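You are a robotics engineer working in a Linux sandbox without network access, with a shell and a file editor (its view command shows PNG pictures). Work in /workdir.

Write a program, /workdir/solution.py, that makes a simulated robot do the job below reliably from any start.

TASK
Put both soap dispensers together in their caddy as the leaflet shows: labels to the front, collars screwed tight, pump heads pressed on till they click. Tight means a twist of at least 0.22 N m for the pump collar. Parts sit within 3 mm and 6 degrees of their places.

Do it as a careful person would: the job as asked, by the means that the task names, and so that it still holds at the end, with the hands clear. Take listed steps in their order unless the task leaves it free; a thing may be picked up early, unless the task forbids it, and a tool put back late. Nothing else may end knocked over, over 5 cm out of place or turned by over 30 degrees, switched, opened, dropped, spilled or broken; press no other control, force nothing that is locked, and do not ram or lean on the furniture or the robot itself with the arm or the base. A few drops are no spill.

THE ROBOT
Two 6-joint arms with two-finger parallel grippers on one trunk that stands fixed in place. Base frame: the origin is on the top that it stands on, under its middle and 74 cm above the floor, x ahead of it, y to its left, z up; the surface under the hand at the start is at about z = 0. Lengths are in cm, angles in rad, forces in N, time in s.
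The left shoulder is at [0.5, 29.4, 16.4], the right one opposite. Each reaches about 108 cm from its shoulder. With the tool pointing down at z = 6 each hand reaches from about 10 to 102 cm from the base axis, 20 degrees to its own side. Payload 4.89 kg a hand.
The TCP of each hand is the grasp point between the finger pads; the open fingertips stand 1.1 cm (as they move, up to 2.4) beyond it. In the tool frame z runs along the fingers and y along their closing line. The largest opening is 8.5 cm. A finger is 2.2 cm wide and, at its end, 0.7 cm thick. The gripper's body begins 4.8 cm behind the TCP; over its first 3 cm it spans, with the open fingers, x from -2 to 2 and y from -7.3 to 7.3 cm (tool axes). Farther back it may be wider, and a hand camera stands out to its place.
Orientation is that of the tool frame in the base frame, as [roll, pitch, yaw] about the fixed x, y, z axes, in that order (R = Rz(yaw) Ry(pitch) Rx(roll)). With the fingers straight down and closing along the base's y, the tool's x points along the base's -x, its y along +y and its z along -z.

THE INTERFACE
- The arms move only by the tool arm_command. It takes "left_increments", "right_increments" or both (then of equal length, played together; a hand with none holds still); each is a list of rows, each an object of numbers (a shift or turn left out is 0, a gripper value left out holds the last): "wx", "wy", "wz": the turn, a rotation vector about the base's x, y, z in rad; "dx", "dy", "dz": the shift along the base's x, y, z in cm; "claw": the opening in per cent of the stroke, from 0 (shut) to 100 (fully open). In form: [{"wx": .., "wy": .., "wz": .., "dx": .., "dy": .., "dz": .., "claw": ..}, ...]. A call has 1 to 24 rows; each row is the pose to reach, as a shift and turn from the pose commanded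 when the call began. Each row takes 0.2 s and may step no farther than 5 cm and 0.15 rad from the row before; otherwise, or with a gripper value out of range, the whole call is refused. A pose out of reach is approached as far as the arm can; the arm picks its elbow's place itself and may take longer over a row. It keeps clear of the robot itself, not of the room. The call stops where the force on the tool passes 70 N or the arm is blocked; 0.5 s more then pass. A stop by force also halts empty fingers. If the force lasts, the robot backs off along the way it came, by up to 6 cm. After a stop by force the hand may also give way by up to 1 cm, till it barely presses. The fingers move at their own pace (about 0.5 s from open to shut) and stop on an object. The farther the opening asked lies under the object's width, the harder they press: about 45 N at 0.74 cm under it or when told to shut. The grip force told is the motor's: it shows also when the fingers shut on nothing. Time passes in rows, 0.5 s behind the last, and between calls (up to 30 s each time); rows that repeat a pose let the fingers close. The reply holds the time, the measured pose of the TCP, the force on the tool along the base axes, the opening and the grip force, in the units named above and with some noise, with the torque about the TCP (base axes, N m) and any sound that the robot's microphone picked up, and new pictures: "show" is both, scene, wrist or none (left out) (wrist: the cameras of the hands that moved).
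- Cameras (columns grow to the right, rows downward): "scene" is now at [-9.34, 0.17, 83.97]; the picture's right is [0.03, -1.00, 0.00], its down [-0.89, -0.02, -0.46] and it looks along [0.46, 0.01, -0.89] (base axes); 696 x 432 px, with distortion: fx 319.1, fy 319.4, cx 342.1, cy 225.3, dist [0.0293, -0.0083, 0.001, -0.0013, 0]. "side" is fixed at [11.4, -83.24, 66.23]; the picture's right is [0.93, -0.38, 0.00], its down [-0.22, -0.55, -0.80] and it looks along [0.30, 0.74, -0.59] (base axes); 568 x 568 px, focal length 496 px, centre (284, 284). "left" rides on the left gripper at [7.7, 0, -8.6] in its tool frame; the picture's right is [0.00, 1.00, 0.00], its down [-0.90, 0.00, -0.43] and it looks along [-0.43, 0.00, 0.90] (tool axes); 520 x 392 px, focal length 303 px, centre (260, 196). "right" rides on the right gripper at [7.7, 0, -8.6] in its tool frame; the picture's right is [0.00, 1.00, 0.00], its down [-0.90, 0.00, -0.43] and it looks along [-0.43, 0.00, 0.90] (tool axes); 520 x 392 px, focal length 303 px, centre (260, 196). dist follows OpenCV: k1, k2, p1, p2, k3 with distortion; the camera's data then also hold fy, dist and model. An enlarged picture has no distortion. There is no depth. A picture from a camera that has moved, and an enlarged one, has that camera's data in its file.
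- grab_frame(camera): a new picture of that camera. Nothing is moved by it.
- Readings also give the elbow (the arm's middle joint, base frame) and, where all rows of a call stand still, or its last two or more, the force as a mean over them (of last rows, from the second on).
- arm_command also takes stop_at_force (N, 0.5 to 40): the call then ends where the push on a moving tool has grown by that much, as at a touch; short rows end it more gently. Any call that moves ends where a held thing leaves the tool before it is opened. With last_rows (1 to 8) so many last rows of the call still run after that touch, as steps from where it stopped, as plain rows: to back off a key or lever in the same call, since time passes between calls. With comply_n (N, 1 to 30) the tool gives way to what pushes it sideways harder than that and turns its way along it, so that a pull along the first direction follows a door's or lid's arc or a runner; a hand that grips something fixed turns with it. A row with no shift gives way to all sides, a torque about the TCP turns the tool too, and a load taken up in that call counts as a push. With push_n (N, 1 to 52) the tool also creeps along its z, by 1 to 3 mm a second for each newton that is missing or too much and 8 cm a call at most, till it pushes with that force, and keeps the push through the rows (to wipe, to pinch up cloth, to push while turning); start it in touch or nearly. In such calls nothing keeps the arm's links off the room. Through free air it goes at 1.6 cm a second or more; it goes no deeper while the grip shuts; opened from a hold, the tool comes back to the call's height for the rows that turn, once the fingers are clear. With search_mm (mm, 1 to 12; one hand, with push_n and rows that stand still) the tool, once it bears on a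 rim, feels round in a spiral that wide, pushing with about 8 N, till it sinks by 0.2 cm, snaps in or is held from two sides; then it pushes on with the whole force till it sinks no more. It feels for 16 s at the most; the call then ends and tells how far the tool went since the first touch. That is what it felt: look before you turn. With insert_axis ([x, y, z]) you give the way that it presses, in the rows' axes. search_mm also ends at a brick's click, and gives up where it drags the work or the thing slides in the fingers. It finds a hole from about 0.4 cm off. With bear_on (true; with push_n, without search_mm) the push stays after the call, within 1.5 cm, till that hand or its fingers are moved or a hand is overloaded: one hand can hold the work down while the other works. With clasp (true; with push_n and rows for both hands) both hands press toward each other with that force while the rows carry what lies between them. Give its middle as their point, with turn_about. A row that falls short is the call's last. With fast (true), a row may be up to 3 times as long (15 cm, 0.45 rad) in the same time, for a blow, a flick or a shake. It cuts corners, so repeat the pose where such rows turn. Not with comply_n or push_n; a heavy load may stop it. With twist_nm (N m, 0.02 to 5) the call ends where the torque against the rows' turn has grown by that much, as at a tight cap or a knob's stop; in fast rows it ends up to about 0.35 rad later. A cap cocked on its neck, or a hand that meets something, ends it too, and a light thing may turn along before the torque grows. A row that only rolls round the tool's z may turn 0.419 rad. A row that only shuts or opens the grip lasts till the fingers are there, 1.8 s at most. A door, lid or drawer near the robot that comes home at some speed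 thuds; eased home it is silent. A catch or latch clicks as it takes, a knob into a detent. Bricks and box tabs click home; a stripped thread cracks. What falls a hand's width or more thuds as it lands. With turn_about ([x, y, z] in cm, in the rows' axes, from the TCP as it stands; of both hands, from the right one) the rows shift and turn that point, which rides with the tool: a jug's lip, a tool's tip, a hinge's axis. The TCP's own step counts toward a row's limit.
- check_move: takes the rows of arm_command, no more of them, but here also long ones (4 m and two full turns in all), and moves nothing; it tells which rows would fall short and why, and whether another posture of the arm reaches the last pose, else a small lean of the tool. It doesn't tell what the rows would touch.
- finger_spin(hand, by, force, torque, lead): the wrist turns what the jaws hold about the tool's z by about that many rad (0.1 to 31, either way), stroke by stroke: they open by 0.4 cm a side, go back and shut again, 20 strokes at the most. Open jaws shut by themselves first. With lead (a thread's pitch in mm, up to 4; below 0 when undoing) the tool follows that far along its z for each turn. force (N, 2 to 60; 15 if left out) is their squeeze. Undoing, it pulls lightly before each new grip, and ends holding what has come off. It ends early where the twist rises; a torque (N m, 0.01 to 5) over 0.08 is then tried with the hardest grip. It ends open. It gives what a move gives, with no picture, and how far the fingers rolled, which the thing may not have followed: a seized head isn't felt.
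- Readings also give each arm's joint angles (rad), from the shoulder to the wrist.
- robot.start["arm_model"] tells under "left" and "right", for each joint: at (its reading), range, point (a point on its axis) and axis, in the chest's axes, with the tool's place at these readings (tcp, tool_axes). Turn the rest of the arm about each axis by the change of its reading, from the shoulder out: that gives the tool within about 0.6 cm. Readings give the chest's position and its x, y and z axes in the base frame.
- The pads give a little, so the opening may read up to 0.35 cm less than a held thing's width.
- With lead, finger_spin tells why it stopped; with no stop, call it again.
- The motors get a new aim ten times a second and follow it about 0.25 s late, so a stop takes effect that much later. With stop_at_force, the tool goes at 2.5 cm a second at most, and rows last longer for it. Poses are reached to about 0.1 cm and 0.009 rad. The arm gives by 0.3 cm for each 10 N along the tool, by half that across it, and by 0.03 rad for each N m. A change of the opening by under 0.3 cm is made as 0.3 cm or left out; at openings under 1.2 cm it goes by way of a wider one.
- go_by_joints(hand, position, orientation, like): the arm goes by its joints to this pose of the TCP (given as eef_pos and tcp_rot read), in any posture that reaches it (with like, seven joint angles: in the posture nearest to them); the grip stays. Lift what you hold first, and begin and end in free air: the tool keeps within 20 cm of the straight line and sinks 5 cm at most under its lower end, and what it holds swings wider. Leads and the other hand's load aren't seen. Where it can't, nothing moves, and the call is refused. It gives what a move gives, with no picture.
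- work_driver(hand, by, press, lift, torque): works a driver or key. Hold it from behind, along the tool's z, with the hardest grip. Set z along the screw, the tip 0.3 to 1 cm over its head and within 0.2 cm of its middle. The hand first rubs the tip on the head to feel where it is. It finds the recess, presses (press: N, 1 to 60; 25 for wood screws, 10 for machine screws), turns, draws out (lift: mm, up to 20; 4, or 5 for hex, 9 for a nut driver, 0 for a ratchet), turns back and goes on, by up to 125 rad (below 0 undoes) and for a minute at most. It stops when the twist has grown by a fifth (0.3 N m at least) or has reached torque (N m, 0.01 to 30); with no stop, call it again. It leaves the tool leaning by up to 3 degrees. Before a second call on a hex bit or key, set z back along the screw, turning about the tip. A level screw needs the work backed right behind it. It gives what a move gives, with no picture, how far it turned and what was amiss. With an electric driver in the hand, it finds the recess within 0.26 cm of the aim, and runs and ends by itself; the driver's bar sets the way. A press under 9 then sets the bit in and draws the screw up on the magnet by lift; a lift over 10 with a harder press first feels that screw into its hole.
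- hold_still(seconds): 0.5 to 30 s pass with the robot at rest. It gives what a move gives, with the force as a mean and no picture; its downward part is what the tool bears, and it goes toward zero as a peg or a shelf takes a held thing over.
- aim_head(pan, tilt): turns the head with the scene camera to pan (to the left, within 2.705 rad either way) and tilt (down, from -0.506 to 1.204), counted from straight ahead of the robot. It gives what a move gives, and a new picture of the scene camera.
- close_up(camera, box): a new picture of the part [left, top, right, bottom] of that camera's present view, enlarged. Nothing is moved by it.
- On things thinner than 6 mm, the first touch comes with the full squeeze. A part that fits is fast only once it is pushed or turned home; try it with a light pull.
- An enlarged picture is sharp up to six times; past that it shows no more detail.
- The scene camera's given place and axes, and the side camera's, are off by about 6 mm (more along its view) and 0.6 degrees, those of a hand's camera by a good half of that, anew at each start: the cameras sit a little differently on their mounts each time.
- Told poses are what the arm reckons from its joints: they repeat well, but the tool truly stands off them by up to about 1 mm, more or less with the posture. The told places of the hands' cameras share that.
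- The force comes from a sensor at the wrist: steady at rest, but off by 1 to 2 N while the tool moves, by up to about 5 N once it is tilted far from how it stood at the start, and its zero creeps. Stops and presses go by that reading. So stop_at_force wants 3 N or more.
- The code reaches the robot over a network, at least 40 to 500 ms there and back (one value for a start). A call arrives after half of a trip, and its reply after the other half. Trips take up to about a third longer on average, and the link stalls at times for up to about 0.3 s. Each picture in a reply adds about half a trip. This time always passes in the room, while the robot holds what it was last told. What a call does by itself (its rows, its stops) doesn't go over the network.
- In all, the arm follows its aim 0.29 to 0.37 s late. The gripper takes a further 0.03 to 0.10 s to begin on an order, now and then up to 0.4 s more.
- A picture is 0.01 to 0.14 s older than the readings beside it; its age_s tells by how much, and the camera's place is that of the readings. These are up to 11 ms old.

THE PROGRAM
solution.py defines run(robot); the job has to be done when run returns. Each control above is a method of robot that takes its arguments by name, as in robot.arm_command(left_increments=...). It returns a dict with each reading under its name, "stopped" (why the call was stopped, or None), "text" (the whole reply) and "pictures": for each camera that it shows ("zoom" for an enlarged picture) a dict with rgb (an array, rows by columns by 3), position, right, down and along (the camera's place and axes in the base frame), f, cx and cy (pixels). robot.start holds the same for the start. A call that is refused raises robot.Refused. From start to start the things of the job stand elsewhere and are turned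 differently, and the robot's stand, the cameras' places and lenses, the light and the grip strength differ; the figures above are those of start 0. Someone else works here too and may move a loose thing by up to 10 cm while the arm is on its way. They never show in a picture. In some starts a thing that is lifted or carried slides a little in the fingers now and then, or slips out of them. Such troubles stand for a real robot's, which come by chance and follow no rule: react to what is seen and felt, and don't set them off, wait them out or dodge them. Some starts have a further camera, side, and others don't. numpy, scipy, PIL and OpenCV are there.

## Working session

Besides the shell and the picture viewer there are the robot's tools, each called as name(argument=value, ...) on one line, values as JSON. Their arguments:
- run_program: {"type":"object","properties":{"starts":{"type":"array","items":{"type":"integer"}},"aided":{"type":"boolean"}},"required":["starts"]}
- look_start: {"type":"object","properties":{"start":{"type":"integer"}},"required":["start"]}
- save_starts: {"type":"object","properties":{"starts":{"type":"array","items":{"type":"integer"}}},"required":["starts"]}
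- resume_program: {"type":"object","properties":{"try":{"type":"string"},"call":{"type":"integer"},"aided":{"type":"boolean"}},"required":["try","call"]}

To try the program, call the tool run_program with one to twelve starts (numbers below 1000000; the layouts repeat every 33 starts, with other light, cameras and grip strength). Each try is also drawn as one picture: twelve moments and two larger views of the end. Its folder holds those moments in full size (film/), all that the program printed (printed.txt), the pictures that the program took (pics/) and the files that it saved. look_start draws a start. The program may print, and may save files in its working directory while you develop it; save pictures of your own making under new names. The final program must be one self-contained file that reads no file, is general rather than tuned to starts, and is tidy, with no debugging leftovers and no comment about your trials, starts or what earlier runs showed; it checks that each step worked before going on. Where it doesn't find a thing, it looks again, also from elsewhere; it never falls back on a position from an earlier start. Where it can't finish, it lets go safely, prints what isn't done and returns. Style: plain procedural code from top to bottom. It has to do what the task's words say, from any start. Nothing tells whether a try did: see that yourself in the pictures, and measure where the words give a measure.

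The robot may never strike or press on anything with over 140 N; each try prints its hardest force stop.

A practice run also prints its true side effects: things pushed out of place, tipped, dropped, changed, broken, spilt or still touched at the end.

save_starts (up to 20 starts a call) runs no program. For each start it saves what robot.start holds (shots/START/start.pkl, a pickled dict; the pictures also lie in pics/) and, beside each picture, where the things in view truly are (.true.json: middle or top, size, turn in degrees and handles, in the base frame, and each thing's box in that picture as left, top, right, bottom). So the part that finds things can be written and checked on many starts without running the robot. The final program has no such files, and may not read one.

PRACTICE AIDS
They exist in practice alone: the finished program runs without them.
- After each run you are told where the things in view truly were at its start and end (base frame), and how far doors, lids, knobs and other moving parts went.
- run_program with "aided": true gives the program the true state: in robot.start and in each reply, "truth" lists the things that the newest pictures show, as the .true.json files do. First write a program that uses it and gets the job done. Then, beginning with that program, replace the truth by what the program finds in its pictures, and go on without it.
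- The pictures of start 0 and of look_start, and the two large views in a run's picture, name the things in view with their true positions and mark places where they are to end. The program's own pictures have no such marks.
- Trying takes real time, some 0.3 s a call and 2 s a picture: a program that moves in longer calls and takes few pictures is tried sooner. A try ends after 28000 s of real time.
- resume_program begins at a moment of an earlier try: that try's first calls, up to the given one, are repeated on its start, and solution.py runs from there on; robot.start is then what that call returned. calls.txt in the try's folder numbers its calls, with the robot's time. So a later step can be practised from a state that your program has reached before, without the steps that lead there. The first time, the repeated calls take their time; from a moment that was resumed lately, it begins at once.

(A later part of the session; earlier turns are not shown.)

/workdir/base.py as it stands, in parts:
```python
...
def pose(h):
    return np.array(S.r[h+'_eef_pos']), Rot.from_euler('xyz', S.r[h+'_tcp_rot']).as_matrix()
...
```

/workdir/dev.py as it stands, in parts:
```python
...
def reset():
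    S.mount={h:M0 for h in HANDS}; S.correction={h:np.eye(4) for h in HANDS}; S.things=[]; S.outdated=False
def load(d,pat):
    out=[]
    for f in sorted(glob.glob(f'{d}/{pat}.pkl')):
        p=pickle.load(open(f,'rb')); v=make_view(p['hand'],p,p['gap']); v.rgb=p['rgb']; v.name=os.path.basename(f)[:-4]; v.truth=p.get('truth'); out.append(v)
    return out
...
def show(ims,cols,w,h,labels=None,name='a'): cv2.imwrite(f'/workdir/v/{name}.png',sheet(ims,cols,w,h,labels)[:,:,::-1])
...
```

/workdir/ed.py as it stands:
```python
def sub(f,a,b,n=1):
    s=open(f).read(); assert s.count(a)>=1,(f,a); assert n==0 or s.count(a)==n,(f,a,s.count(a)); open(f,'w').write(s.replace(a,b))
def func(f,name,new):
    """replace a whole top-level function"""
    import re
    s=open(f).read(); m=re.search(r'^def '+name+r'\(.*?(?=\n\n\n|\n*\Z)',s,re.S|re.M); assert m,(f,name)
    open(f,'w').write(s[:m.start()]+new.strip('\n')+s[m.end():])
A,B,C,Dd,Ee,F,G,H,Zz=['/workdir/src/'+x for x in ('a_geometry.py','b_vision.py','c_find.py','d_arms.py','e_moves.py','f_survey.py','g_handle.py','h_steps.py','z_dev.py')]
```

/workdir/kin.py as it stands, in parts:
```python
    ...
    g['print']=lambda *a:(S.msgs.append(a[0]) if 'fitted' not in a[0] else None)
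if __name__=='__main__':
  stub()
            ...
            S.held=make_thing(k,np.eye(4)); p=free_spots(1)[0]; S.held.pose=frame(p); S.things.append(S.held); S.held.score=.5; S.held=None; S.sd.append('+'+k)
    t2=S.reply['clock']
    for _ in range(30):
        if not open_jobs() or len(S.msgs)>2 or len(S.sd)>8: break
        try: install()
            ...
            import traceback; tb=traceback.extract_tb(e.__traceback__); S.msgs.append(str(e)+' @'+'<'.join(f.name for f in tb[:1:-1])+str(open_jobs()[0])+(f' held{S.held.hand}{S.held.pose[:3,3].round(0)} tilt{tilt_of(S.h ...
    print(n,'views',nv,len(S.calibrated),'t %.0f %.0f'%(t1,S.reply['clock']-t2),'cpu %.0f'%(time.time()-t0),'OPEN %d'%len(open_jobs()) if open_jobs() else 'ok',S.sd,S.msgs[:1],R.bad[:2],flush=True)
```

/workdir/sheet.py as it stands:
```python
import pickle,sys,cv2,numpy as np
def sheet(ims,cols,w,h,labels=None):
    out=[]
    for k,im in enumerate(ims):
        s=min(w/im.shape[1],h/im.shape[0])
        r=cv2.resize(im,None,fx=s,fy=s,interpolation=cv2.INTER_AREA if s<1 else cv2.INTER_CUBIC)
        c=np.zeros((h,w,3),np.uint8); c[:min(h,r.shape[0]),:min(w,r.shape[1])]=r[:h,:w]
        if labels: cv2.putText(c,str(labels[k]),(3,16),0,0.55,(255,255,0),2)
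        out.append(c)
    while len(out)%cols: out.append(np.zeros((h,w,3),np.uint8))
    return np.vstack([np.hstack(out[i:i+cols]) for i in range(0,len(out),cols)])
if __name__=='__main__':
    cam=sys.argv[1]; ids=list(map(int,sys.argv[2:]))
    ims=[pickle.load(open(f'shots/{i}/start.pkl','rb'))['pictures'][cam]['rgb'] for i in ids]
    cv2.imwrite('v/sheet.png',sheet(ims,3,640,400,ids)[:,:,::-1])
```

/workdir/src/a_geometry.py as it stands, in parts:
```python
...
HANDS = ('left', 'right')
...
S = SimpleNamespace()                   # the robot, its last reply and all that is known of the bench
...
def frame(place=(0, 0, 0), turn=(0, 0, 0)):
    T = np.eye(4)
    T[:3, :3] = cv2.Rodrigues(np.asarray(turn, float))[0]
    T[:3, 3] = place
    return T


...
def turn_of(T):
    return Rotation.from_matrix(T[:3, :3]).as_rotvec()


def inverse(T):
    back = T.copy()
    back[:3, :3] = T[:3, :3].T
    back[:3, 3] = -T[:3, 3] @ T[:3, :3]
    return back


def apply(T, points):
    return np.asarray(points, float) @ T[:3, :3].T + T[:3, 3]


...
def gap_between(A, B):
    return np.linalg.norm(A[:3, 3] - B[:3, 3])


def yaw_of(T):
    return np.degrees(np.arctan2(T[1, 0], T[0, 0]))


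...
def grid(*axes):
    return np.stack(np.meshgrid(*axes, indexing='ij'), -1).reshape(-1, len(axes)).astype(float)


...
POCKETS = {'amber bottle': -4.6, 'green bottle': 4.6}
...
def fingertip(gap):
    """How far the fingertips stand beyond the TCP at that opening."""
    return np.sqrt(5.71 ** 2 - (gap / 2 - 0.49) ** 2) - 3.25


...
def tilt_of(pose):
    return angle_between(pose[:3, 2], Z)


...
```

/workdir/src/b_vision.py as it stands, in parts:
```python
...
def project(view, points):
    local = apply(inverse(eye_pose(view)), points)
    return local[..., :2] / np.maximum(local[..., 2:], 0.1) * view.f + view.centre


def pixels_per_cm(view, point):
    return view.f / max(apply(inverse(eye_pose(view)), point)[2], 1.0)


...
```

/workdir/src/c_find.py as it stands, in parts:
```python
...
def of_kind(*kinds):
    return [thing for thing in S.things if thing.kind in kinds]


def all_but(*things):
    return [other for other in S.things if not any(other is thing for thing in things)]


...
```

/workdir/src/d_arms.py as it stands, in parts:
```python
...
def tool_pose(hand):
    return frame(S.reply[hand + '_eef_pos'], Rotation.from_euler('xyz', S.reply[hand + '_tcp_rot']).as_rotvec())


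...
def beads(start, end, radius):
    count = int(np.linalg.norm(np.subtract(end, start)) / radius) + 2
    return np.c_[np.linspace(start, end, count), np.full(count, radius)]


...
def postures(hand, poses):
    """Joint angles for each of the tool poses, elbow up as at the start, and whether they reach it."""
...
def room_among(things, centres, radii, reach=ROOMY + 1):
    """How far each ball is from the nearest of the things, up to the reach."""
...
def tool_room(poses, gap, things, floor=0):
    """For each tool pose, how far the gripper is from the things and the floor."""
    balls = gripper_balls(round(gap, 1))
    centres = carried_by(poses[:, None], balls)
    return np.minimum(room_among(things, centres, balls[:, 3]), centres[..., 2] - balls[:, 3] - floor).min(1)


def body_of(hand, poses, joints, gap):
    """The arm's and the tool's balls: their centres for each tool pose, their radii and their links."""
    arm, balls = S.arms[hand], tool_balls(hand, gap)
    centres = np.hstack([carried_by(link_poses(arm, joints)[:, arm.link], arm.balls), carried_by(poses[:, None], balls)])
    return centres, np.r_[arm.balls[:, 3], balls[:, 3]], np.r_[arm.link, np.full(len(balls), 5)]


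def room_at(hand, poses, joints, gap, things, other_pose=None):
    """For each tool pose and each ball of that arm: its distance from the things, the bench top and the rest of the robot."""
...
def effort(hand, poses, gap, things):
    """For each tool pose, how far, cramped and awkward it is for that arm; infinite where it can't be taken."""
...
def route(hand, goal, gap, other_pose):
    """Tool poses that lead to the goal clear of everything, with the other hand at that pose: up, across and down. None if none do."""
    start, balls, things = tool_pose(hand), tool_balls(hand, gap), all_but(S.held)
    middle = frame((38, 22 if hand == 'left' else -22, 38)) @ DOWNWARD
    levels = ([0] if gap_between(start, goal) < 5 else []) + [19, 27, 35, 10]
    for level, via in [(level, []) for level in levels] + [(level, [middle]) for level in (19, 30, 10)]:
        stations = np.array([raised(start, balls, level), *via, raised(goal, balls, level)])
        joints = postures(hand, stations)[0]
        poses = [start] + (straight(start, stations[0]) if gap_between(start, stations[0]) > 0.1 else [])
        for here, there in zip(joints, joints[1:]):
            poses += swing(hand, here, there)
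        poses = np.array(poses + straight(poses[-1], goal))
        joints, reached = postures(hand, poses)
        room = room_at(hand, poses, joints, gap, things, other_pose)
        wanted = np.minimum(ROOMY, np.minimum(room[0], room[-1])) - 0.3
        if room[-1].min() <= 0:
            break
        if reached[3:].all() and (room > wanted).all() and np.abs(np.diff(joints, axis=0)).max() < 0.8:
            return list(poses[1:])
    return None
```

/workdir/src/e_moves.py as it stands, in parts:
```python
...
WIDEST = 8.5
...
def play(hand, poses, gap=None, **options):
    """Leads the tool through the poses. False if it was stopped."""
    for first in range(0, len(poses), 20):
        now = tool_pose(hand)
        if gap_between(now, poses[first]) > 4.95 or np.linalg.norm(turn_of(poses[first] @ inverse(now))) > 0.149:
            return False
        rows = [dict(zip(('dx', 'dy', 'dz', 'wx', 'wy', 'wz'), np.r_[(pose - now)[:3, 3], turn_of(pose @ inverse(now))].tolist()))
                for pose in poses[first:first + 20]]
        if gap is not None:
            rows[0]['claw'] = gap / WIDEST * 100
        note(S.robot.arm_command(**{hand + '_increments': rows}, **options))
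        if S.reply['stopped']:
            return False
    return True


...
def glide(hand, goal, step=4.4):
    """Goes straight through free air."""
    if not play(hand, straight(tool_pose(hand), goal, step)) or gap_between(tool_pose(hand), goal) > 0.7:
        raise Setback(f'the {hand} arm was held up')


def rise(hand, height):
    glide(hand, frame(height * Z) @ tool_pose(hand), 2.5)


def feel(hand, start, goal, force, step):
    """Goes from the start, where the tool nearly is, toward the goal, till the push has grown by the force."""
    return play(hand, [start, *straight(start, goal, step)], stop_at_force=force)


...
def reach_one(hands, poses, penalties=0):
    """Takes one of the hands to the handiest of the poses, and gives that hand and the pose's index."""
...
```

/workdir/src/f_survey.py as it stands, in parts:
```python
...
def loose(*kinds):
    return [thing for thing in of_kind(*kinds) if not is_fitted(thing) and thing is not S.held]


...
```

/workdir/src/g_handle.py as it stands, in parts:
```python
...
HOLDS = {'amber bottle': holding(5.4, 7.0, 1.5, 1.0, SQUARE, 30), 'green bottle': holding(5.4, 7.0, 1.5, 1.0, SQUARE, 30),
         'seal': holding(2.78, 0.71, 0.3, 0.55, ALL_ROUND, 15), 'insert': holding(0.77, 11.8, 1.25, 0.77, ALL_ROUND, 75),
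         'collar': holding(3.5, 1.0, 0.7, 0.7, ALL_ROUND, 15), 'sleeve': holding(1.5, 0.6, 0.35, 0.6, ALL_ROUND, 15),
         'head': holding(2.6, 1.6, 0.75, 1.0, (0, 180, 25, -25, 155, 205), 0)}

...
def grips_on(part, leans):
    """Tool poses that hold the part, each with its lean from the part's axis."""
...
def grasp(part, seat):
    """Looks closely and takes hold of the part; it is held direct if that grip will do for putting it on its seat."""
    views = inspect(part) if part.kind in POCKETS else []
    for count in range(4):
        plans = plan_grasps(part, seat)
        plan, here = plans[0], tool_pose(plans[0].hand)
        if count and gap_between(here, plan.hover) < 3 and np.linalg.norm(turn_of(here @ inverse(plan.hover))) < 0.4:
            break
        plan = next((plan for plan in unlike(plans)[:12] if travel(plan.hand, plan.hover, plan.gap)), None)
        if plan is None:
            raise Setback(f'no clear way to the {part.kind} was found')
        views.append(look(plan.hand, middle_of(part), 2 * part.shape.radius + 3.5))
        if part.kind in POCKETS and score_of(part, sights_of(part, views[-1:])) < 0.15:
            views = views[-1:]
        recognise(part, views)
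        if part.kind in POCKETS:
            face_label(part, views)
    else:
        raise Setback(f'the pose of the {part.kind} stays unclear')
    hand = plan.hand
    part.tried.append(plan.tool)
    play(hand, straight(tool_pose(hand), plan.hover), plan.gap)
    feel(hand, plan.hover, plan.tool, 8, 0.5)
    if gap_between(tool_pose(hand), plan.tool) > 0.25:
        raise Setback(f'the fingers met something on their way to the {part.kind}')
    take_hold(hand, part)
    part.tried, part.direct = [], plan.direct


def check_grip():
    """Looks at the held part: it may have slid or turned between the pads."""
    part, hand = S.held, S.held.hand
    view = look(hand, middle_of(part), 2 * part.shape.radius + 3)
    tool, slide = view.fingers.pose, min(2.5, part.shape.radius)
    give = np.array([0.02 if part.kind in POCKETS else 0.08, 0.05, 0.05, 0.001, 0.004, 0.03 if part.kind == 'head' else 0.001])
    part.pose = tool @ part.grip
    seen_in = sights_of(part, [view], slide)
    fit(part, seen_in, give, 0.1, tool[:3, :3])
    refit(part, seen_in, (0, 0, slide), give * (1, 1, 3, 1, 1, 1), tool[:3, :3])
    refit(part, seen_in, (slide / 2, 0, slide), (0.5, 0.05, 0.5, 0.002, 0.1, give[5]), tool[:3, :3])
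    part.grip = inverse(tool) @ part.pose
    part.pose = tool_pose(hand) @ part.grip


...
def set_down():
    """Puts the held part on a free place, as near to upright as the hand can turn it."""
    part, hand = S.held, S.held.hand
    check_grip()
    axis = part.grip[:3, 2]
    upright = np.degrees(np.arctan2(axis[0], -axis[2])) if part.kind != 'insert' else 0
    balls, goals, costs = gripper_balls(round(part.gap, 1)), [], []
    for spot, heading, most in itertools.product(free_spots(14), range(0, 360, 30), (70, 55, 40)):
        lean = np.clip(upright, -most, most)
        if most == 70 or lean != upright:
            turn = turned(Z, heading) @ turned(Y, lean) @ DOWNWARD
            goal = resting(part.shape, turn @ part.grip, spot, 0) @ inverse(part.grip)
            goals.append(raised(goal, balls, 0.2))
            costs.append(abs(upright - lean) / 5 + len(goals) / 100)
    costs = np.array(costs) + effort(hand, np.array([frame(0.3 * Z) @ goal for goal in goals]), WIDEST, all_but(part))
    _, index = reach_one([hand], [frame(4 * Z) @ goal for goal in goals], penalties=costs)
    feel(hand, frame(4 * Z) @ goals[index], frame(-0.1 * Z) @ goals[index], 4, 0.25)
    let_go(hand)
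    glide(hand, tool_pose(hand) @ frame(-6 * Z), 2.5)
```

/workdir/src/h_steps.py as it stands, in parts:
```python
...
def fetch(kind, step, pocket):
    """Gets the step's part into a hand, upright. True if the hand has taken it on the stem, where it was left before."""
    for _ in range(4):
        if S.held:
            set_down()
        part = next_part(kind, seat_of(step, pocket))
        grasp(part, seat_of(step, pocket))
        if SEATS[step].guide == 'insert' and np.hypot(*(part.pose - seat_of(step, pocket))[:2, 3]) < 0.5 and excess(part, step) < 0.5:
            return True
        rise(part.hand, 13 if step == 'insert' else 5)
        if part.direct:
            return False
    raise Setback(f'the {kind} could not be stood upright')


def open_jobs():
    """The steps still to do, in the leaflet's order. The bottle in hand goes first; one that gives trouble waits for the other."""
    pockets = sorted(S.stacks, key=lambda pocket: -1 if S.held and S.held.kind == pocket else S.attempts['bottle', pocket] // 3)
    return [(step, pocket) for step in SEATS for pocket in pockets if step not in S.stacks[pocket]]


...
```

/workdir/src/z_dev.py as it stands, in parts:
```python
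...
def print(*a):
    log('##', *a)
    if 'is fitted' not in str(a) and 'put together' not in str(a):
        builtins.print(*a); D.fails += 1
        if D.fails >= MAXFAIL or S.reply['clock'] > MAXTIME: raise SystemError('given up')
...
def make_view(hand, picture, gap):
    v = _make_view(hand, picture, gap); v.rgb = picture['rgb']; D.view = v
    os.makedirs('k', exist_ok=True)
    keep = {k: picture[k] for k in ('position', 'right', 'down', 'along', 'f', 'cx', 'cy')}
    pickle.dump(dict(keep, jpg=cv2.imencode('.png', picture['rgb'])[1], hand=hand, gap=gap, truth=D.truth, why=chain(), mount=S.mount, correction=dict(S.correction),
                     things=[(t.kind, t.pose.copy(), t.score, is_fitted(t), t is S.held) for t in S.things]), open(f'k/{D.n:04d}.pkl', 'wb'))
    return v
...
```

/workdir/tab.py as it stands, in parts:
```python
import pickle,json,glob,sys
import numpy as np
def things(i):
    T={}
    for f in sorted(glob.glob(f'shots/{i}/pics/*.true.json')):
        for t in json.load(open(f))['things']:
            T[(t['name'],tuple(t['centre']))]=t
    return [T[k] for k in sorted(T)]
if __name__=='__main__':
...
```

```bash
cd /workdir && python - <<'E'
from ed import *
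func(Dd,'raised','''
def raised(pose, balls, level, way=Z):
    """The pose, moved that way if need be till the balls are above the level."""
    return frame(way / max(way[2], 0.5) * max(0, level - (apply(pose, balls[:, :3])[:, 2] - balls[:, 3]).min())) @ pose
''')
sub(Dd,"""    levels = ([0] if gap_between(start, goal) < 5 else []) + [19, 27, 35, 10]
    for level, via in [(level, []) for level in levels] + [(level, [middle]) for level in (19, 30, 10)]:
        stations = np.array([raised(start, balls, level), *via, raised(goal, balls, level)])
""","""    levels = ([0] if gap_between(start, goal) < 5 else []) + [19, 27, 35, 10]
    ways = [(Z, Z)] + [(-start[:3, 2], -goal[:3, 2])] * (max(start[2, 2], goal[2, 2]) > -0.99)
    for (level, via), (leaving, coming) in itertools.product([(level, []) for level in levels] + [(19, [middle]), (30, [middle]), (0, [middle])], ways):
        stations = np.array([raised(start, balls, level, leaving), *via, raised(goal, balls, level, coming)])
""")
sub(H,"        rise(part.hand, 13 if step == 'insert' else 5)\n","        lift(part)\n")
sub(G,"def check_grip():",'''def lift(part):
    """Lifts the part off its peg or out of its rack, then draws back the way that the hand came."""
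    upright = tilt_of(part.pose) < 10
    rise(part.hand, 13 if upright and part.kind == 'insert' else 3.2 if upright and part.kind in POCKETS else 1)
    glide(part.hand, tool_pose(part.hand) @ frame(-4 * Z), 2.5)


def check_grip():''')
sub(G,"""        plan, here = plans[0], tool_pose(plans[0].hand)
        if count and gap_between(here, plan.hover) < 3 and np.linalg.norm(turn_of(here @ inverse(plan.hover))) < 0.4:
            break
""","""        plan = next((plan for plan in plans if plan.hand == S.busy and is_near(tool_pose(plan.hand), plan.hover, 3, 0.4)), None)
        if count and plan and (count > 1 or plan.cost < plans[0].cost + 1.5):
            break
""")
sub(A,"def yaw_of(T):",'''def is_near(A, B, shift, turn):
    return gap_between(A, B) < shift and np.linalg.norm(turn_of(A @ inverse(B))) < turn


def yaw_of(T):''')
sub(Ee,"        if gap_between(now, poses[first]) > 4.95 or np.linalg.norm(turn_of(poses[first] @ inverse(now))) > 0.149:\n","        if not is_near(now, poses[first], 4.95, 0.149):\n")
sub(G,"(0, 180, 25, -25, 155, 205), 0)","(0, 180, 25, -25, 155, 205), 15)")
sub(G,"""    costs = np.array(costs) + effort(hand, np.array([frame(0.3 * Z) @ goal for goal in goals]), WIDEST, all_but(part))
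""","""    goals = frame(0.3 * Z) @ np.array(goals)
    costs = np.array(costs) + (effort(hand, goals, WIDEST, all_but(part)) + effort(hand, goals @ frame(-6 * Z), WIDEST, all_but(part))) / 2
""")
sub(G,"""    _, index = reach_one([hand], [frame(4 * Z) @ goal for goal in goals], penalties=costs)
    feel(hand, frame(4 * Z) @ goals[index], frame(-0.1 * Z) @ goals[index], 4, 0.25)""","""    _, index = reach_one([hand], frame(3 * Z) @ goals, penalties=costs)
    feel(hand, frame(3 * Z) @ goals[index], frame(-0.4 * Z) @ goals[index], 4, 0.25)""")
sub('kin.py',"    t2=S.reply['clock']\n","""    t2=S.reply['clock']
    for bottle in sorted(of_kind(*POCKETS), key=lambda bottle: gap_between(bottle.pose, of_kind('caddy')[0].pose)): S.stacks[bottle.kind] = S.stacks.pop(bottle.kind)
""")
sub('kin.py',"len(S.msgs)>2","len(S.msgs)>4")
sub('kin.py',"    print(n,'views'","""    if os.environ.get('WHY') and open_jobs():
        for part in loose(open_jobs()[0][0] if open_jobs()[0][0]!='bottle' else open_jobs()[0][1]): explain(part)
    print(n,'views'""")
sub('kin.py',"if __name__==","""def why(hand,T,gap,things):
    q,ok=postures(hand,T[None])
    if not ok[0]: return 'unreach'+str(q[0].round(1))
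    c,r,l=body_of(hand,T[None],q,gap); room=room_at(hand,T[None],q,gap,things)[0]; i=room.argmin()
    d={t.kind:room_among([t],c[:,i:i+1],r[i:i+1])[0,0] for t in things}; k=min(d,key=d.get)
    return f'{room[i]:.2f} link{l[i]} r{r[i]} {k if abs(d[k]-room[i])<.01 else "self"} q{q[0].round(1)}'
def explain(part,N=8):
    import builtins
    builtins.print(part.kind,part.pose[:3,3],tilt_of(part.pose),part.pose[:3,2])
    g=HOLDS[part.kind].width+.7; G=grips_on(part,range(-135,136,15)); rm=tool_room(np.array([x[0] for x in G]),g,S.things)
    for i in np.argsort(-rm)[:N]:
        T,lean,lift=G[i]
        builtins.print('  lean',lean,lift,'z',T[:3,2].round(1),'x',T[:3,0].round(1),'room %.2f'%rm[i],' | '.join(why(h,T,g,all_but(part))+' HOV '+why(h,T@frame(-6*Z),g,S.things)[:30] for h in HANDS))
if __name__==""")
E
export OPENBLAS_NUM_THREADS=1; (WHY=1 python kin.py 8 30 > /tmp/k0 & WHY=1 python kin.py 5 11 24 28 6 > /tmp/k1; wait); cat /tmp/k0 /tmp/k1 | cut -c1-260
```

```text
Traceback (most recent call last):
  File "/workdir/kin.py", line 63, in <module>
    S.things.append(make_thing('unknown',np.eye(4))); nv=[len(overview('right'))]; of_kind('walls')[0].pose=frame(b.pose[:3,3]); nv.append(len(overview('left')))
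                                                              ~~~~~~~~^^^^^^^^^
  File "/workdir/src/f_survey.py", line 27, in overview
    if np.isfinite(effort(hand, pose, WIDEST, all_but(S.held))[0]) and travel(hand, pose):
                                                                       ~~~~~~^^^^^^^^^^^^
  File "/workdir/src/e_moves.py", line 83, in travel
    if route(hand, goal, gap, pose) and park(other_hand(hand), [pose]):
       ~~~~~^^^^^^^^^^^^^^^^^^^^^^^
  File "/workdir/src/d_arms.py", line 202, in route
    ways = [(Z, Z)] + [(-start[:3, 2], -goal[:3, 2])] * (max(start[2, 2], goal[2, 2]) > -0.99)
                      ~~~~~~~~~~~~~~~~~~~~~~~~~~~~~~~~^~~~~~~~~~~~~~~~~~~~~~~~~~~~~~~~~~~~~~~~
TypeError: can't multiply sequence by non-int of type 'numpy.bool'
Traceback (most recent call last):
  File "/workdir/kin.py", line 63, in <module>
    S.things.append(make_thing('unknown',np.eye(4))); nv=[len(overview('right'))]; of_kind('walls')[0].pose=frame(b.pose[:3,3]); nv.append(len(overview('left')))
                                                              ~~~~~~~~^^^^^^^^^
  File "/workdir/src/f_survey.py", line 27, in overview
    if np.isfinite(effort(hand, pose, WIDEST, all_but(S.held))[0]) and travel(hand, pose):
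                                                                       ~~~~~~^^^^^^^^^^^^
  File "/workdir/src/e_moves.py", line 83, in travel
    if route(hand, goal, gap, pose) and park(other_hand(hand), [pose]):
       ~~~~~^^^^^^^^^^^^^^^^^^^^^^^
  File "/workdir/src/d_arms.py", line 202, in route
    ways = [(Z, Z)] + [(-start[:3, 2], -goal[:3, 2])] * (max(start[2, 2], goal[2, 2]) > -0.99)
                      ~~~~~~~~~~~~~~~~~~~~~~~~~~~~~~~~^~~~~~~~~~~~~~~~~~~~~~~~~~~~~~~~~~~~~~~~
TypeError: can't multiply sequence by non-int of type 'numpy.bool'
```

```bash
cd /workdir && python - <<'E'
from ed import *
sub(Dd,"""    ways = [(Z, Z)] + [(-start[:3, 2], -goal[:3, 2])] * (max(start[2, 2], goal[2, 2]) > -0.99)
    for (level, via), (leaving, coming) in itertools.product([(level, []) for level in levels] + [(19, [middle]), (30, [middle]), (0, [middle])], ways):
""","""    courses = [(level, []) for level in levels] + [(level, [middle]) for level in (19, 30, 0)]
    ways = [(Z, Z)] + ([(-start[:3, 2], -goal[:3, 2])] if max(start[2, 2], goal[2, 2]) > -0.99 else [])
    for (level, via), (leaving, coming) in itertools.product(courses, ways):
""")
E
export OPENBLAS_NUM_THREADS=1; (WHY=1 python kin.py 8 30 14 17 > /tmp/k0 & WHY=1 python kin.py 5 11 24 28 6 > /tmp/k1; wait); cat /tmp/k0 /tmp/k1 | cut -c1-260
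```

```text
sleeve [ 50.7 -14.3   0. ] 0.00011459665254114654 [0. 0. 1.]
  lean 60 0.4 z [-0.8  0.4 -0.5] x [-0.4  0.2  0.9] room -0.10 unreach[ 0.6  1.9  0.3 -1.1  1.4  0.1] HOV unreach[ 0.6  1.9  0.3 -1.1  1 | -0.10 link5 r0.35 pump board q[0.1 0.8 1.5 1.3 1.1 0.3] HOV -0.93 link5 r4.3 walls q[0.  0
  lean 60 0.2 z [-0.8  0.4 -0.5] x [-0.4  0.2  0.9] room -0.19 unreach[ 0.6  1.9  0.3 -1.1  1.4  0.1] HOV unreach[ 0.6  1.9  0.3 -1.1  1 | -0.19 link5 r0.35 self q[0.1 0.8 1.5 1.3 1.1 0.3] HOV -0.93 link5 r4.3 walls q[0.  0
  lean 60 0.4 z [-0.7  0.6 -0.5] x [-0.4  0.3  0.9] room -0.22 unreach[ 0.7  1.9  0.3 -1.1  1.6  0. ] HOV unreach[ 0.7  1.9  0.3 -1.1  1 | -0.22 link5 r0.35 pump board q[-0.   0.7  1.6  1.4  1.   0.4] HOV 2.70 link5 r4.3 walls q[-0.1  
  lean -45 0.2 z [-0.6  0.3 -0.7] x [ 0.6 -0.3 -0.7] room -0.22 unreach[ 0.7  1.4  0.3  0.8  1.4 -3. ] HOV unreach[ 0.6  1.9  0.3 -1.1  1 | -0.22 link5 r1.5 leaflet q[ 0.1  0.6  1.6  1.6  1.2 -2.7] HOV 1.64 link5 r1.5 leaflet q[ 0.1
  lean 45 0.2 z [-0.6  0.3 -0.7] x [-0.6  0.3  0.7] room -0.22 unreach[0.7 1.4 0.3 0.8 1.4 0.1] HOV unreach[ 0.6  1.9  0.3 -1.1  1 | -0.22 link5 r1.5 leaflet q[0.1 0.6 1.6 1.6 1.2 0.4] HOV 1.64 link5 r1.5 leaflet q[0.1 
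  lean 45 0 z [-0.6  0.3 -0.7] x [-0.6  0.3  0.7] room -0.26 unreach[0.7 1.4 0.3 0.8 1.4 0.1] HOV unreach[ 0.6  1.9  0.3 -1.1  1 | -0.26 link5 r0.35 self q[0.1 0.6 1.6 1.6 1.2 0.4] HOV 1.64 link5 r1.5 leaflet q[0.1 
  lean -45 0 z [-0.6  0.3 -0.7] x [ 0.6 -0.3 -0.7] room -0.26 unreach[ 0.7  1.4  0.3  0.8  1.4 -3. ] HOV unreach[ 0.6  1.9  0.3 -1.1  1 | -0.26 link5 r0.35 self q[ 0.1  0.6  1.6  1.6  1.2 -2.7] HOV 1.64 link5 r1.5 leaflet q[ 0.1
  lean 60 0.2 z [-0.7  0.6 -0.5] x [-0.4  0.3  0.9] room -0.32 unreach[ 0.7  1.9  0.3 -1.1  1.6  0. ] HOV unreach[ 0.7  1.9  0.3 -1.1  1 | -0.32 link5 r0.35 pump board q[-0.   0.7  1.6  1.4  1.   0.4] HOV 2.70 link5 r4.3 walls q[-0.1  
8 views [3, 3, 5, 7] 2 t 55 324 cpu 18 OPEN 3 ['amber(18,23)r35'] ["the sleeve cannot be reached @plan_grasps<grasp<fetch('sleeve', 'green bottle')"] []
sleeve [37.5 -7.8  0. ] 0.00011459665254114654 [0. 0. 1.]
  lean 0 0 z [-0.  0. -1.] x [ 0.1 -1.  -0. ] room -0.02 -0.02 link5 r0.35 pump board q[0.8 0.5 1.9 2.3 1.6 2.4] HOV 2.94 link5 r2.5 pump board q[0 | -0.02 link5 r0.35 pump board q[ 0.5  0.2  2.2  2.5  1.6 -1.1] HOV 2.94 link5 r2.5 pump board q[ 
  lean 15 0.2 z [-0.   0.3 -1. ] x [-0.1  1.   0.3] room -0.08 -0.08 link5 r4.3 pump board q[ 0.8  0.6  1.7  2.   1.7 -0.6] HOV 0.09 link5 r1.5 pump board q[  | -0.08 link5 r4.3 pump board q[0.4 0.2 2.4 2.6 1.3 1.9] HOV 0.09 link5 r1.5 pump board q[0
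  lean -15 0.2 z [-0.   0.3 -1. ] x [ 0.1 -1.  -0.3] room -0.08 -0.08 link5 r4.3 pump board q[0.8 0.6 1.7 2.  1.7 2.5] HOV 0.09 link5 r1.5 pump board q[0 | -0.08 link5 r4.3 pump board q[ 0.4  0.2  2.4  2.6  1.3 -1.3] HOV 0.09 link5 r1.5 pump board q[ 
  lean 0 0 z [ 0.  0. -1.] x [-0.2 -1.  -0. ] room -0.14 -0.14 link5 r0.35 pump board q[0.8 0.5 1.9 2.3 1.6 2.2] HOV 2.21 link5 r1.5 pump board q[0 | -0.14 link5 r0.35 pump board q[ 0.5  0.2  2.2  2.5  1.6 -0.9] HOV 2.21 link5 r1.5 pump board q[ 
  lean -15 0 z [-0.   0.3 -1. ] x [ 0.1 -1.  -0.3] room -0.18 -0.18 link5 r0.35 pump board q[0.8 0.6 1.7 2.  1.7 2.5] HOV 0.09 link5 r1.5 pump board q[0 | -0.18 link5 r0.35 pump board q[ 0.4  0.2  2.4  2.6  1.3 -1.3] HOV 0.09 link5 r1.5 pump board q[ 
  lean 15 0 z [-0.   0.3 -1. ] x [-0.1  1.   0.3] room -0.18 -0.18 link5 r2.9 green bottle q[ 0.8  0.6  1.7  2.   1.7 -0.6] HOV 0.09 link5 r1.5 pump board q[  | -0.18 link5 r2.9 green bottle q[0.4 0.2 2.4 2.6 1.3 1.9] HOV 0.09 link5 r1.5 pump board q[0
  lean -15 0.2 z [ 0.1 -0.2 -1. ] x [-0.6  0.8 -0.3] room -0.33 -0.33 link5 r0.35 pump board q[ 0.8  0.4  2.1  2.8  1.5 -0.2] HOV 0.25 link5 r1.5 collar q[ 0.7  | -0.33 link5 r0.35 pump board q[0.7 0.3 2.2 2.5 1.8 1.6] HOV 0.25 link5 r1.5 collar q[0.7 0
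  lean 15 0.2 z [ 0.1 -0.2 -1. ] x [ 0.6 -0.8  0.3] room -0.33 -0.33 link5 r0.35 pump board q[0.8 0.4 2.1 2.8 1.5 2.9] HOV 0.25 link5 r1.5 collar q[0.7 0 | -0.33 link5 r0.35 pump board q[ 0.7  0.3  2.2  2.5  1.8 -1.5] HOV 0.25 link5 r1.5 collar q[ 0.7 
30 views [3, 3, 5, 6] 2 t 55 270 cpu 17 OPEN 3 [] ["the sleeve cannot be reached @plan_grasps<grasp<fetch('sleeve', 'amber bottle')"] []
14 views [3, 3, 5, 6] 2 t 55 337 cpu 12 ok [] [] []
17 views [3, 3, 5, 6] 2 t 55 322 cpu 14 ok [] [] []
5 views [3, 3, 5, 7] 2 t 55 359 cpu 12 ok ['amber(28,59)l35'] [] []
11 views [3, 3, 5, 7] 2 t 56 344 cpu 12 ok [] [] []
24 views [3, 3, 5, 5] 2 t 55 361 cpu 16 ok ['green(24,36)r35'] [] []
28 views [3, 3, 5, 4] 2 t 56 375 cpu 15 ok ['green(47,30)l0'] [] []
6 views [3, 3, 5, 6] 2 t 57 342 cpu 14 ok [] [] []
```

```bash
cd /workdir && ls runs/012_start1/g_* && python - <<'E'
from dev import *
reset()
ims=[]
for f in sorted(glob.glob('runs/012_start1/g_*.pkl')):
    p=pickle.load(open(f,'rb')); print(f,[k for k in p if k!='rgb'])
E
```

```text
runs/012_start1/g_x1.4.pkl
runs/012_start1/g_x3.4.pkl
runs/012_start1/g_x5.4.pkl
runs/012_start1/g_x8.5.pkl
runs/012_start1/g_y1.4.pkl
runs/012_start1/g_y3.4.pkl
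runs/012_start1/g_y5.4.pkl
runs/012_start1/g_y8.5.pkl
runs/012_start1/g_x1.4.pkl ['position', 'right', 'down', 'along', 'f', 'cx', 'cy', 'age_s', 'hand', 'tool', 'gap', 'q', 'truth', 'other']
runs/012_start1/g_x3.4.pkl ['position', 'right', 'down', 'along', 'f', 'cx', 'cy', 'age_s', 'hand', 'tool', 'gap', 'q', 'truth', 'other']
runs/012_start1/g_x5.4.pkl ['position', 'right', 'down', 'along', 'f', 'cx', 'cy', 'age_s', 'hand', 'tool', 'gap', 'q', 'truth', 'other']
runs/012_start1/g_x8.5.pkl ['position', 'right', 'down', 'along', 'f', 'cx', 'cy', 'age_s', 'hand', 'tool', 'gap', 'q', 'truth', 'other']
runs/012_start1/g_y1.4.pkl ['position', 'right', 'down', 'along', 'f', 'cx', 'cy', 'age_s', 'hand', 'tool', 'gap', 'q', 'truth', 'other']
runs/012_start1/g_y3.4.pkl ['position', 'right', 'down', 'along', 'f', 'cx', 'cy', 'age_s', 'hand', 'tool', 'gap', 'q', 'truth', 'other']
runs/012_start1/g_y5.4.pkl ['position', 'right', 'down', 'along', 'f', 'cx', 'cy', 'age_s', 'hand', 'tool', 'gap', 'q', 'truth', 'other']
runs/012_start1/g_y8.5.pkl ['position', 'right', 'down', 'along', 'f', 'cx', 'cy', 'age_s', 'hand', 'tool', 'gap', 'q', 'truth', 'other']
```

```bash
cd /workdir && python - <<'E'
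from ed import *
func(Dd,'gripper_balls','''
def gripper_balls(gap):
    tip, y = fingertip(gap), gap / 2
    finger = [beads((x, y + 0.35, tip - 0.35), (x, y + 0.35, tip - 3.4), 0.35)[::2] for x in (-0.75, -0.25, 0.25, 0.75)]
    finger += [beads((x, y + 0.95, tip - 0.95), (x, y + 0.95, tip - 3.4), 0.4)[::2] for x in (-0.4, 0.4)]
    finger += [beads((x, y + 1.3, tip - 4.8), (x, y + 2.2, tip - 4.8), 1.15) for x in (-0.8, 0.8)]
    finger += [beads((x, y + 2.4, tip - 5.8), (x, 5.1 + 0.11 * gap, -8.5), 1.35) for x in (-0.7, 0.7)]
    finger = np.vstack(finger)
    palm = [beads((x, -2.2, -5.5), (x, 2.2, -5.5), 0.8)[::2] for x in (-1.3, 0, 1.3)] + [beads((0, -2.2, -8), (0, 2.2, -8), 2.5)]
    body = [beads((0, 0, -12.5), (0, 0, -21), 4.1), np.c_[grid((-4.2, 5.2), [0], (-9.8, -11.4)), np.full(4, 1.9)],
            np.c_[grid((7.7, 9.1), (-0.5, 0.5), (-9.5, -11)), np.full(8, 1.7)]]
    return np.vstack([finger, finger * (1, -1, 1, 1), *palm, *body])
''')
E
python - <<'E'
from dev import *
reset(); ims=[]
for f in ('x1.4','x5.4','x8.5','y1.4'):
    p=pickle.load(open(f'runs/012_start1/g_{f}.pkl','rb'))
    v=make_view(p['hand'],p,8.5); im=(255*(p['rgb']/255.)**.6).astype('u1'); im=cv2.resize(im,None,fx=2,fy=2)
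    o=p['other']; print(f,type(o),o if not hasattr(o,'shape') else o.shape, p['gap'])
    T=o if hasattr(o,'shape') else None
    if T is None: T=frame(o[0],Rotation.from_euler('xyz',o[1]).as_rotvec())
    for b in gripper_balls(float(f[1:])):
        c=apply(T,b[:3]); u=project(v,c)*2; cv2.circle(im,(int(u[0]),int(u[1])),int(b[3]*pixels_per_cm(v,c)*2),(0,255,0),1)
    ims.append(im[::-1,::-1].copy())
show(ims,2,800,603)
E
```

```text
x1.4 <class 'numpy.ndarray'> (4, 4) 8.52
x5.4 <class 'numpy.ndarray'> (4, 4) 8.52
x8.5 <class 'numpy.ndarray'> (4, 4) 8.52
y1.4 <class 'numpy.ndarray'> (4, 4) 8.52
```

View /workdir/v/a.png

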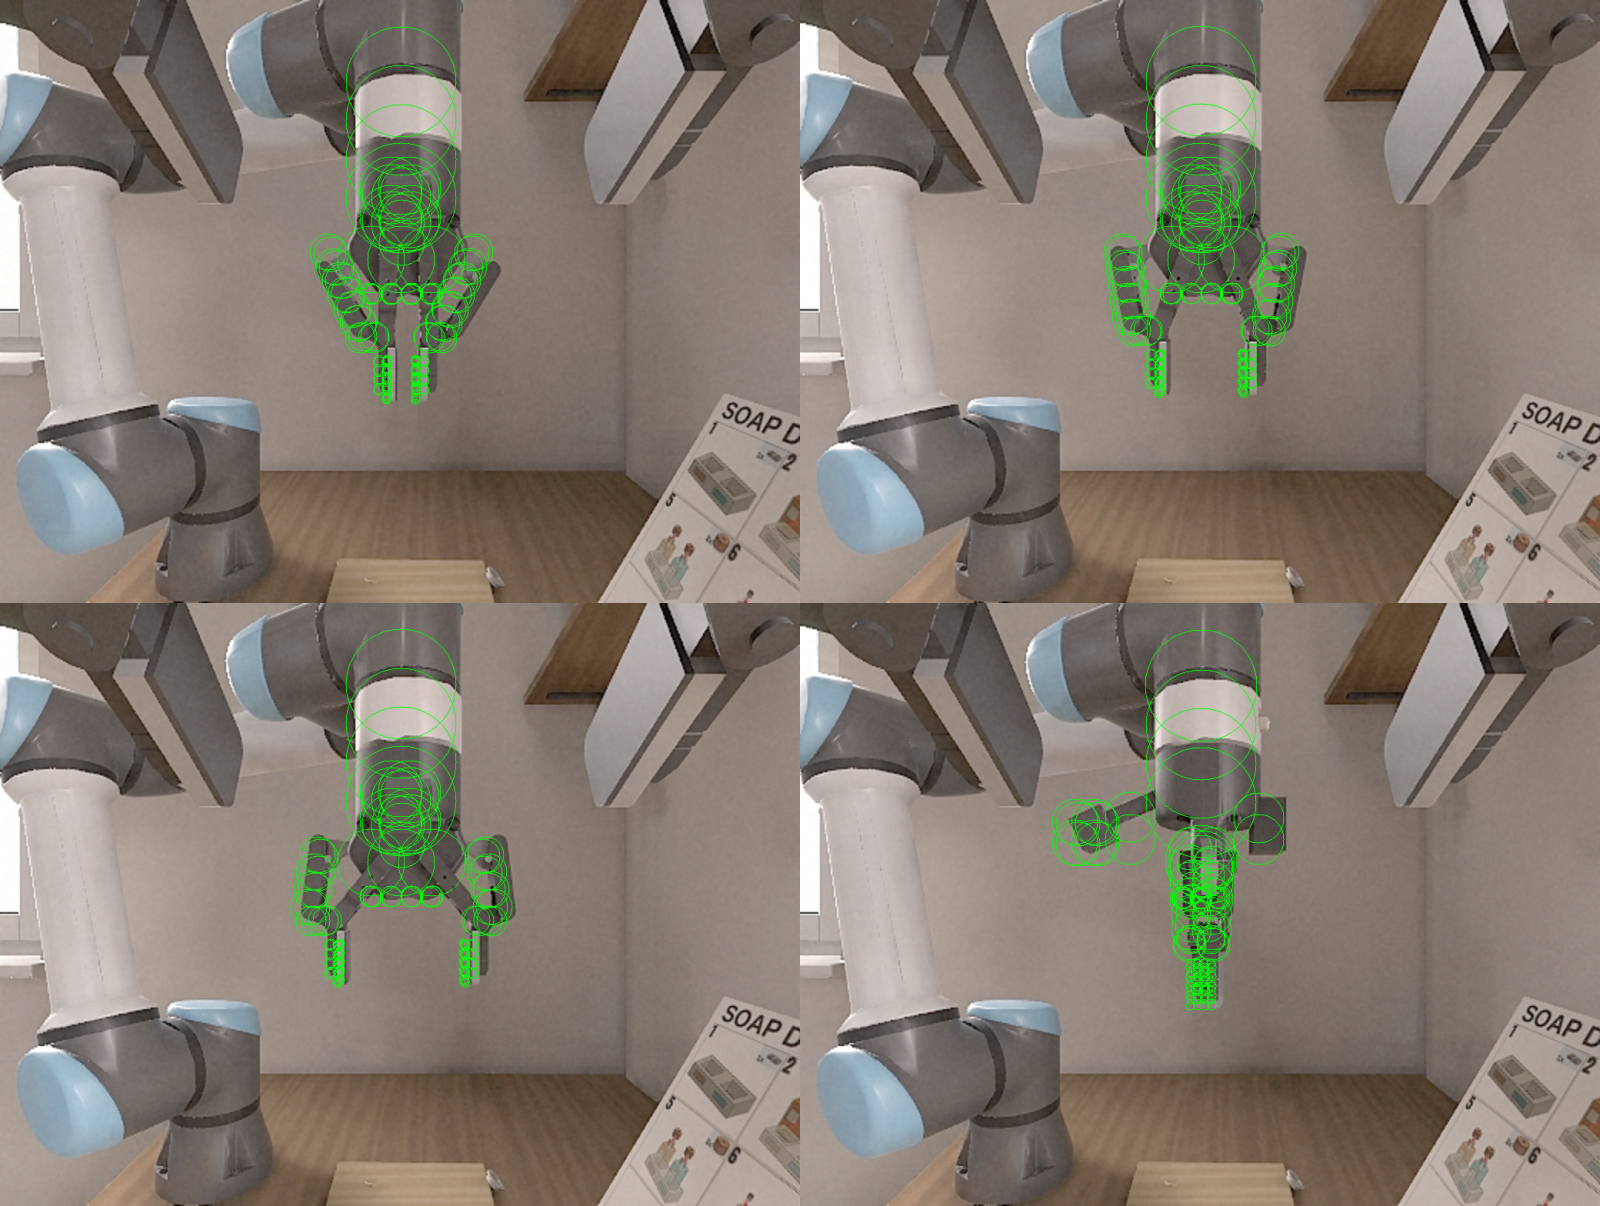

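```bash
cd /workdir && wc -l src/*.py && cat mk.sh && cat ed.py && cat kall.sh
```

```text
  273 src/a_geometry.py
  219 src/b_vision.py
  176 src/c_find.py
  219 src/d_arms.py
  115 src/e_moves.py
  118 src/f_survey.py
  216 src/g_handle.py
  238 src/h_steps.py
  128 src/z_dev.py
 1702 total
#!/bin/bash
# mk.sh [final | resume-pickle]
cd /workdir
if [ "$1" = final ]; then cat src/[a-y]_*.py > solution.py
else cat src/[a-z]_*.py > solution.py; [ -n "$1" ] && sed -i "s#^RESUME = None#RESUME = '/workdir/$1'#" solution.py; fi
python -m py_compile solution.py && wc -l solution.py
def sub(f,a,b,n=1):
    s=open(f).read(); assert s.count(a)>=1,(f,a); assert n==0 or s.count(a)==n,(f,a,s.count(a)); open(f,'w').write(s.replace(a,b))
def func(f,name,new):
    """replace a whole top-level function"""
    import re
    s=open(f).read(); m=re.search(r'^def '+name+r'\(.*?(?=\n\n\n|\n*\Z)',s,re.S|re.M); assert m,(f,name)
    open(f,'w').write(s[:m.start()]+new.strip('\n')+s[m.end():])
A,B,C,Dd,Ee,F,G,H,Zz=['/workdir/src/'+x for x in ('a_geometry.py','b_vision.py','c_find.py','d_arms.py','e_moves.py','f_survey.py','g_handle.py','h_steps.py','z_dev.py')]
#!/bin/bash
export OPENBLAS_NUM_THREADS=1; cd /workdir
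L=("$@"); a=(); b=(); for i in "${!L[@]}"; do if ((i%2)); then b+=(${L[i]}); else a+=(${L[i]}); fi; done
timeout 560 python kin.py ${a[@]} > /tmp/k0 2>&1 & timeout 560 python kin.py ${b[@]} > /tmp/k1 2>&1; wait; sort -n /tmp/k0 /tmp/k1 | cut -c1-300
```

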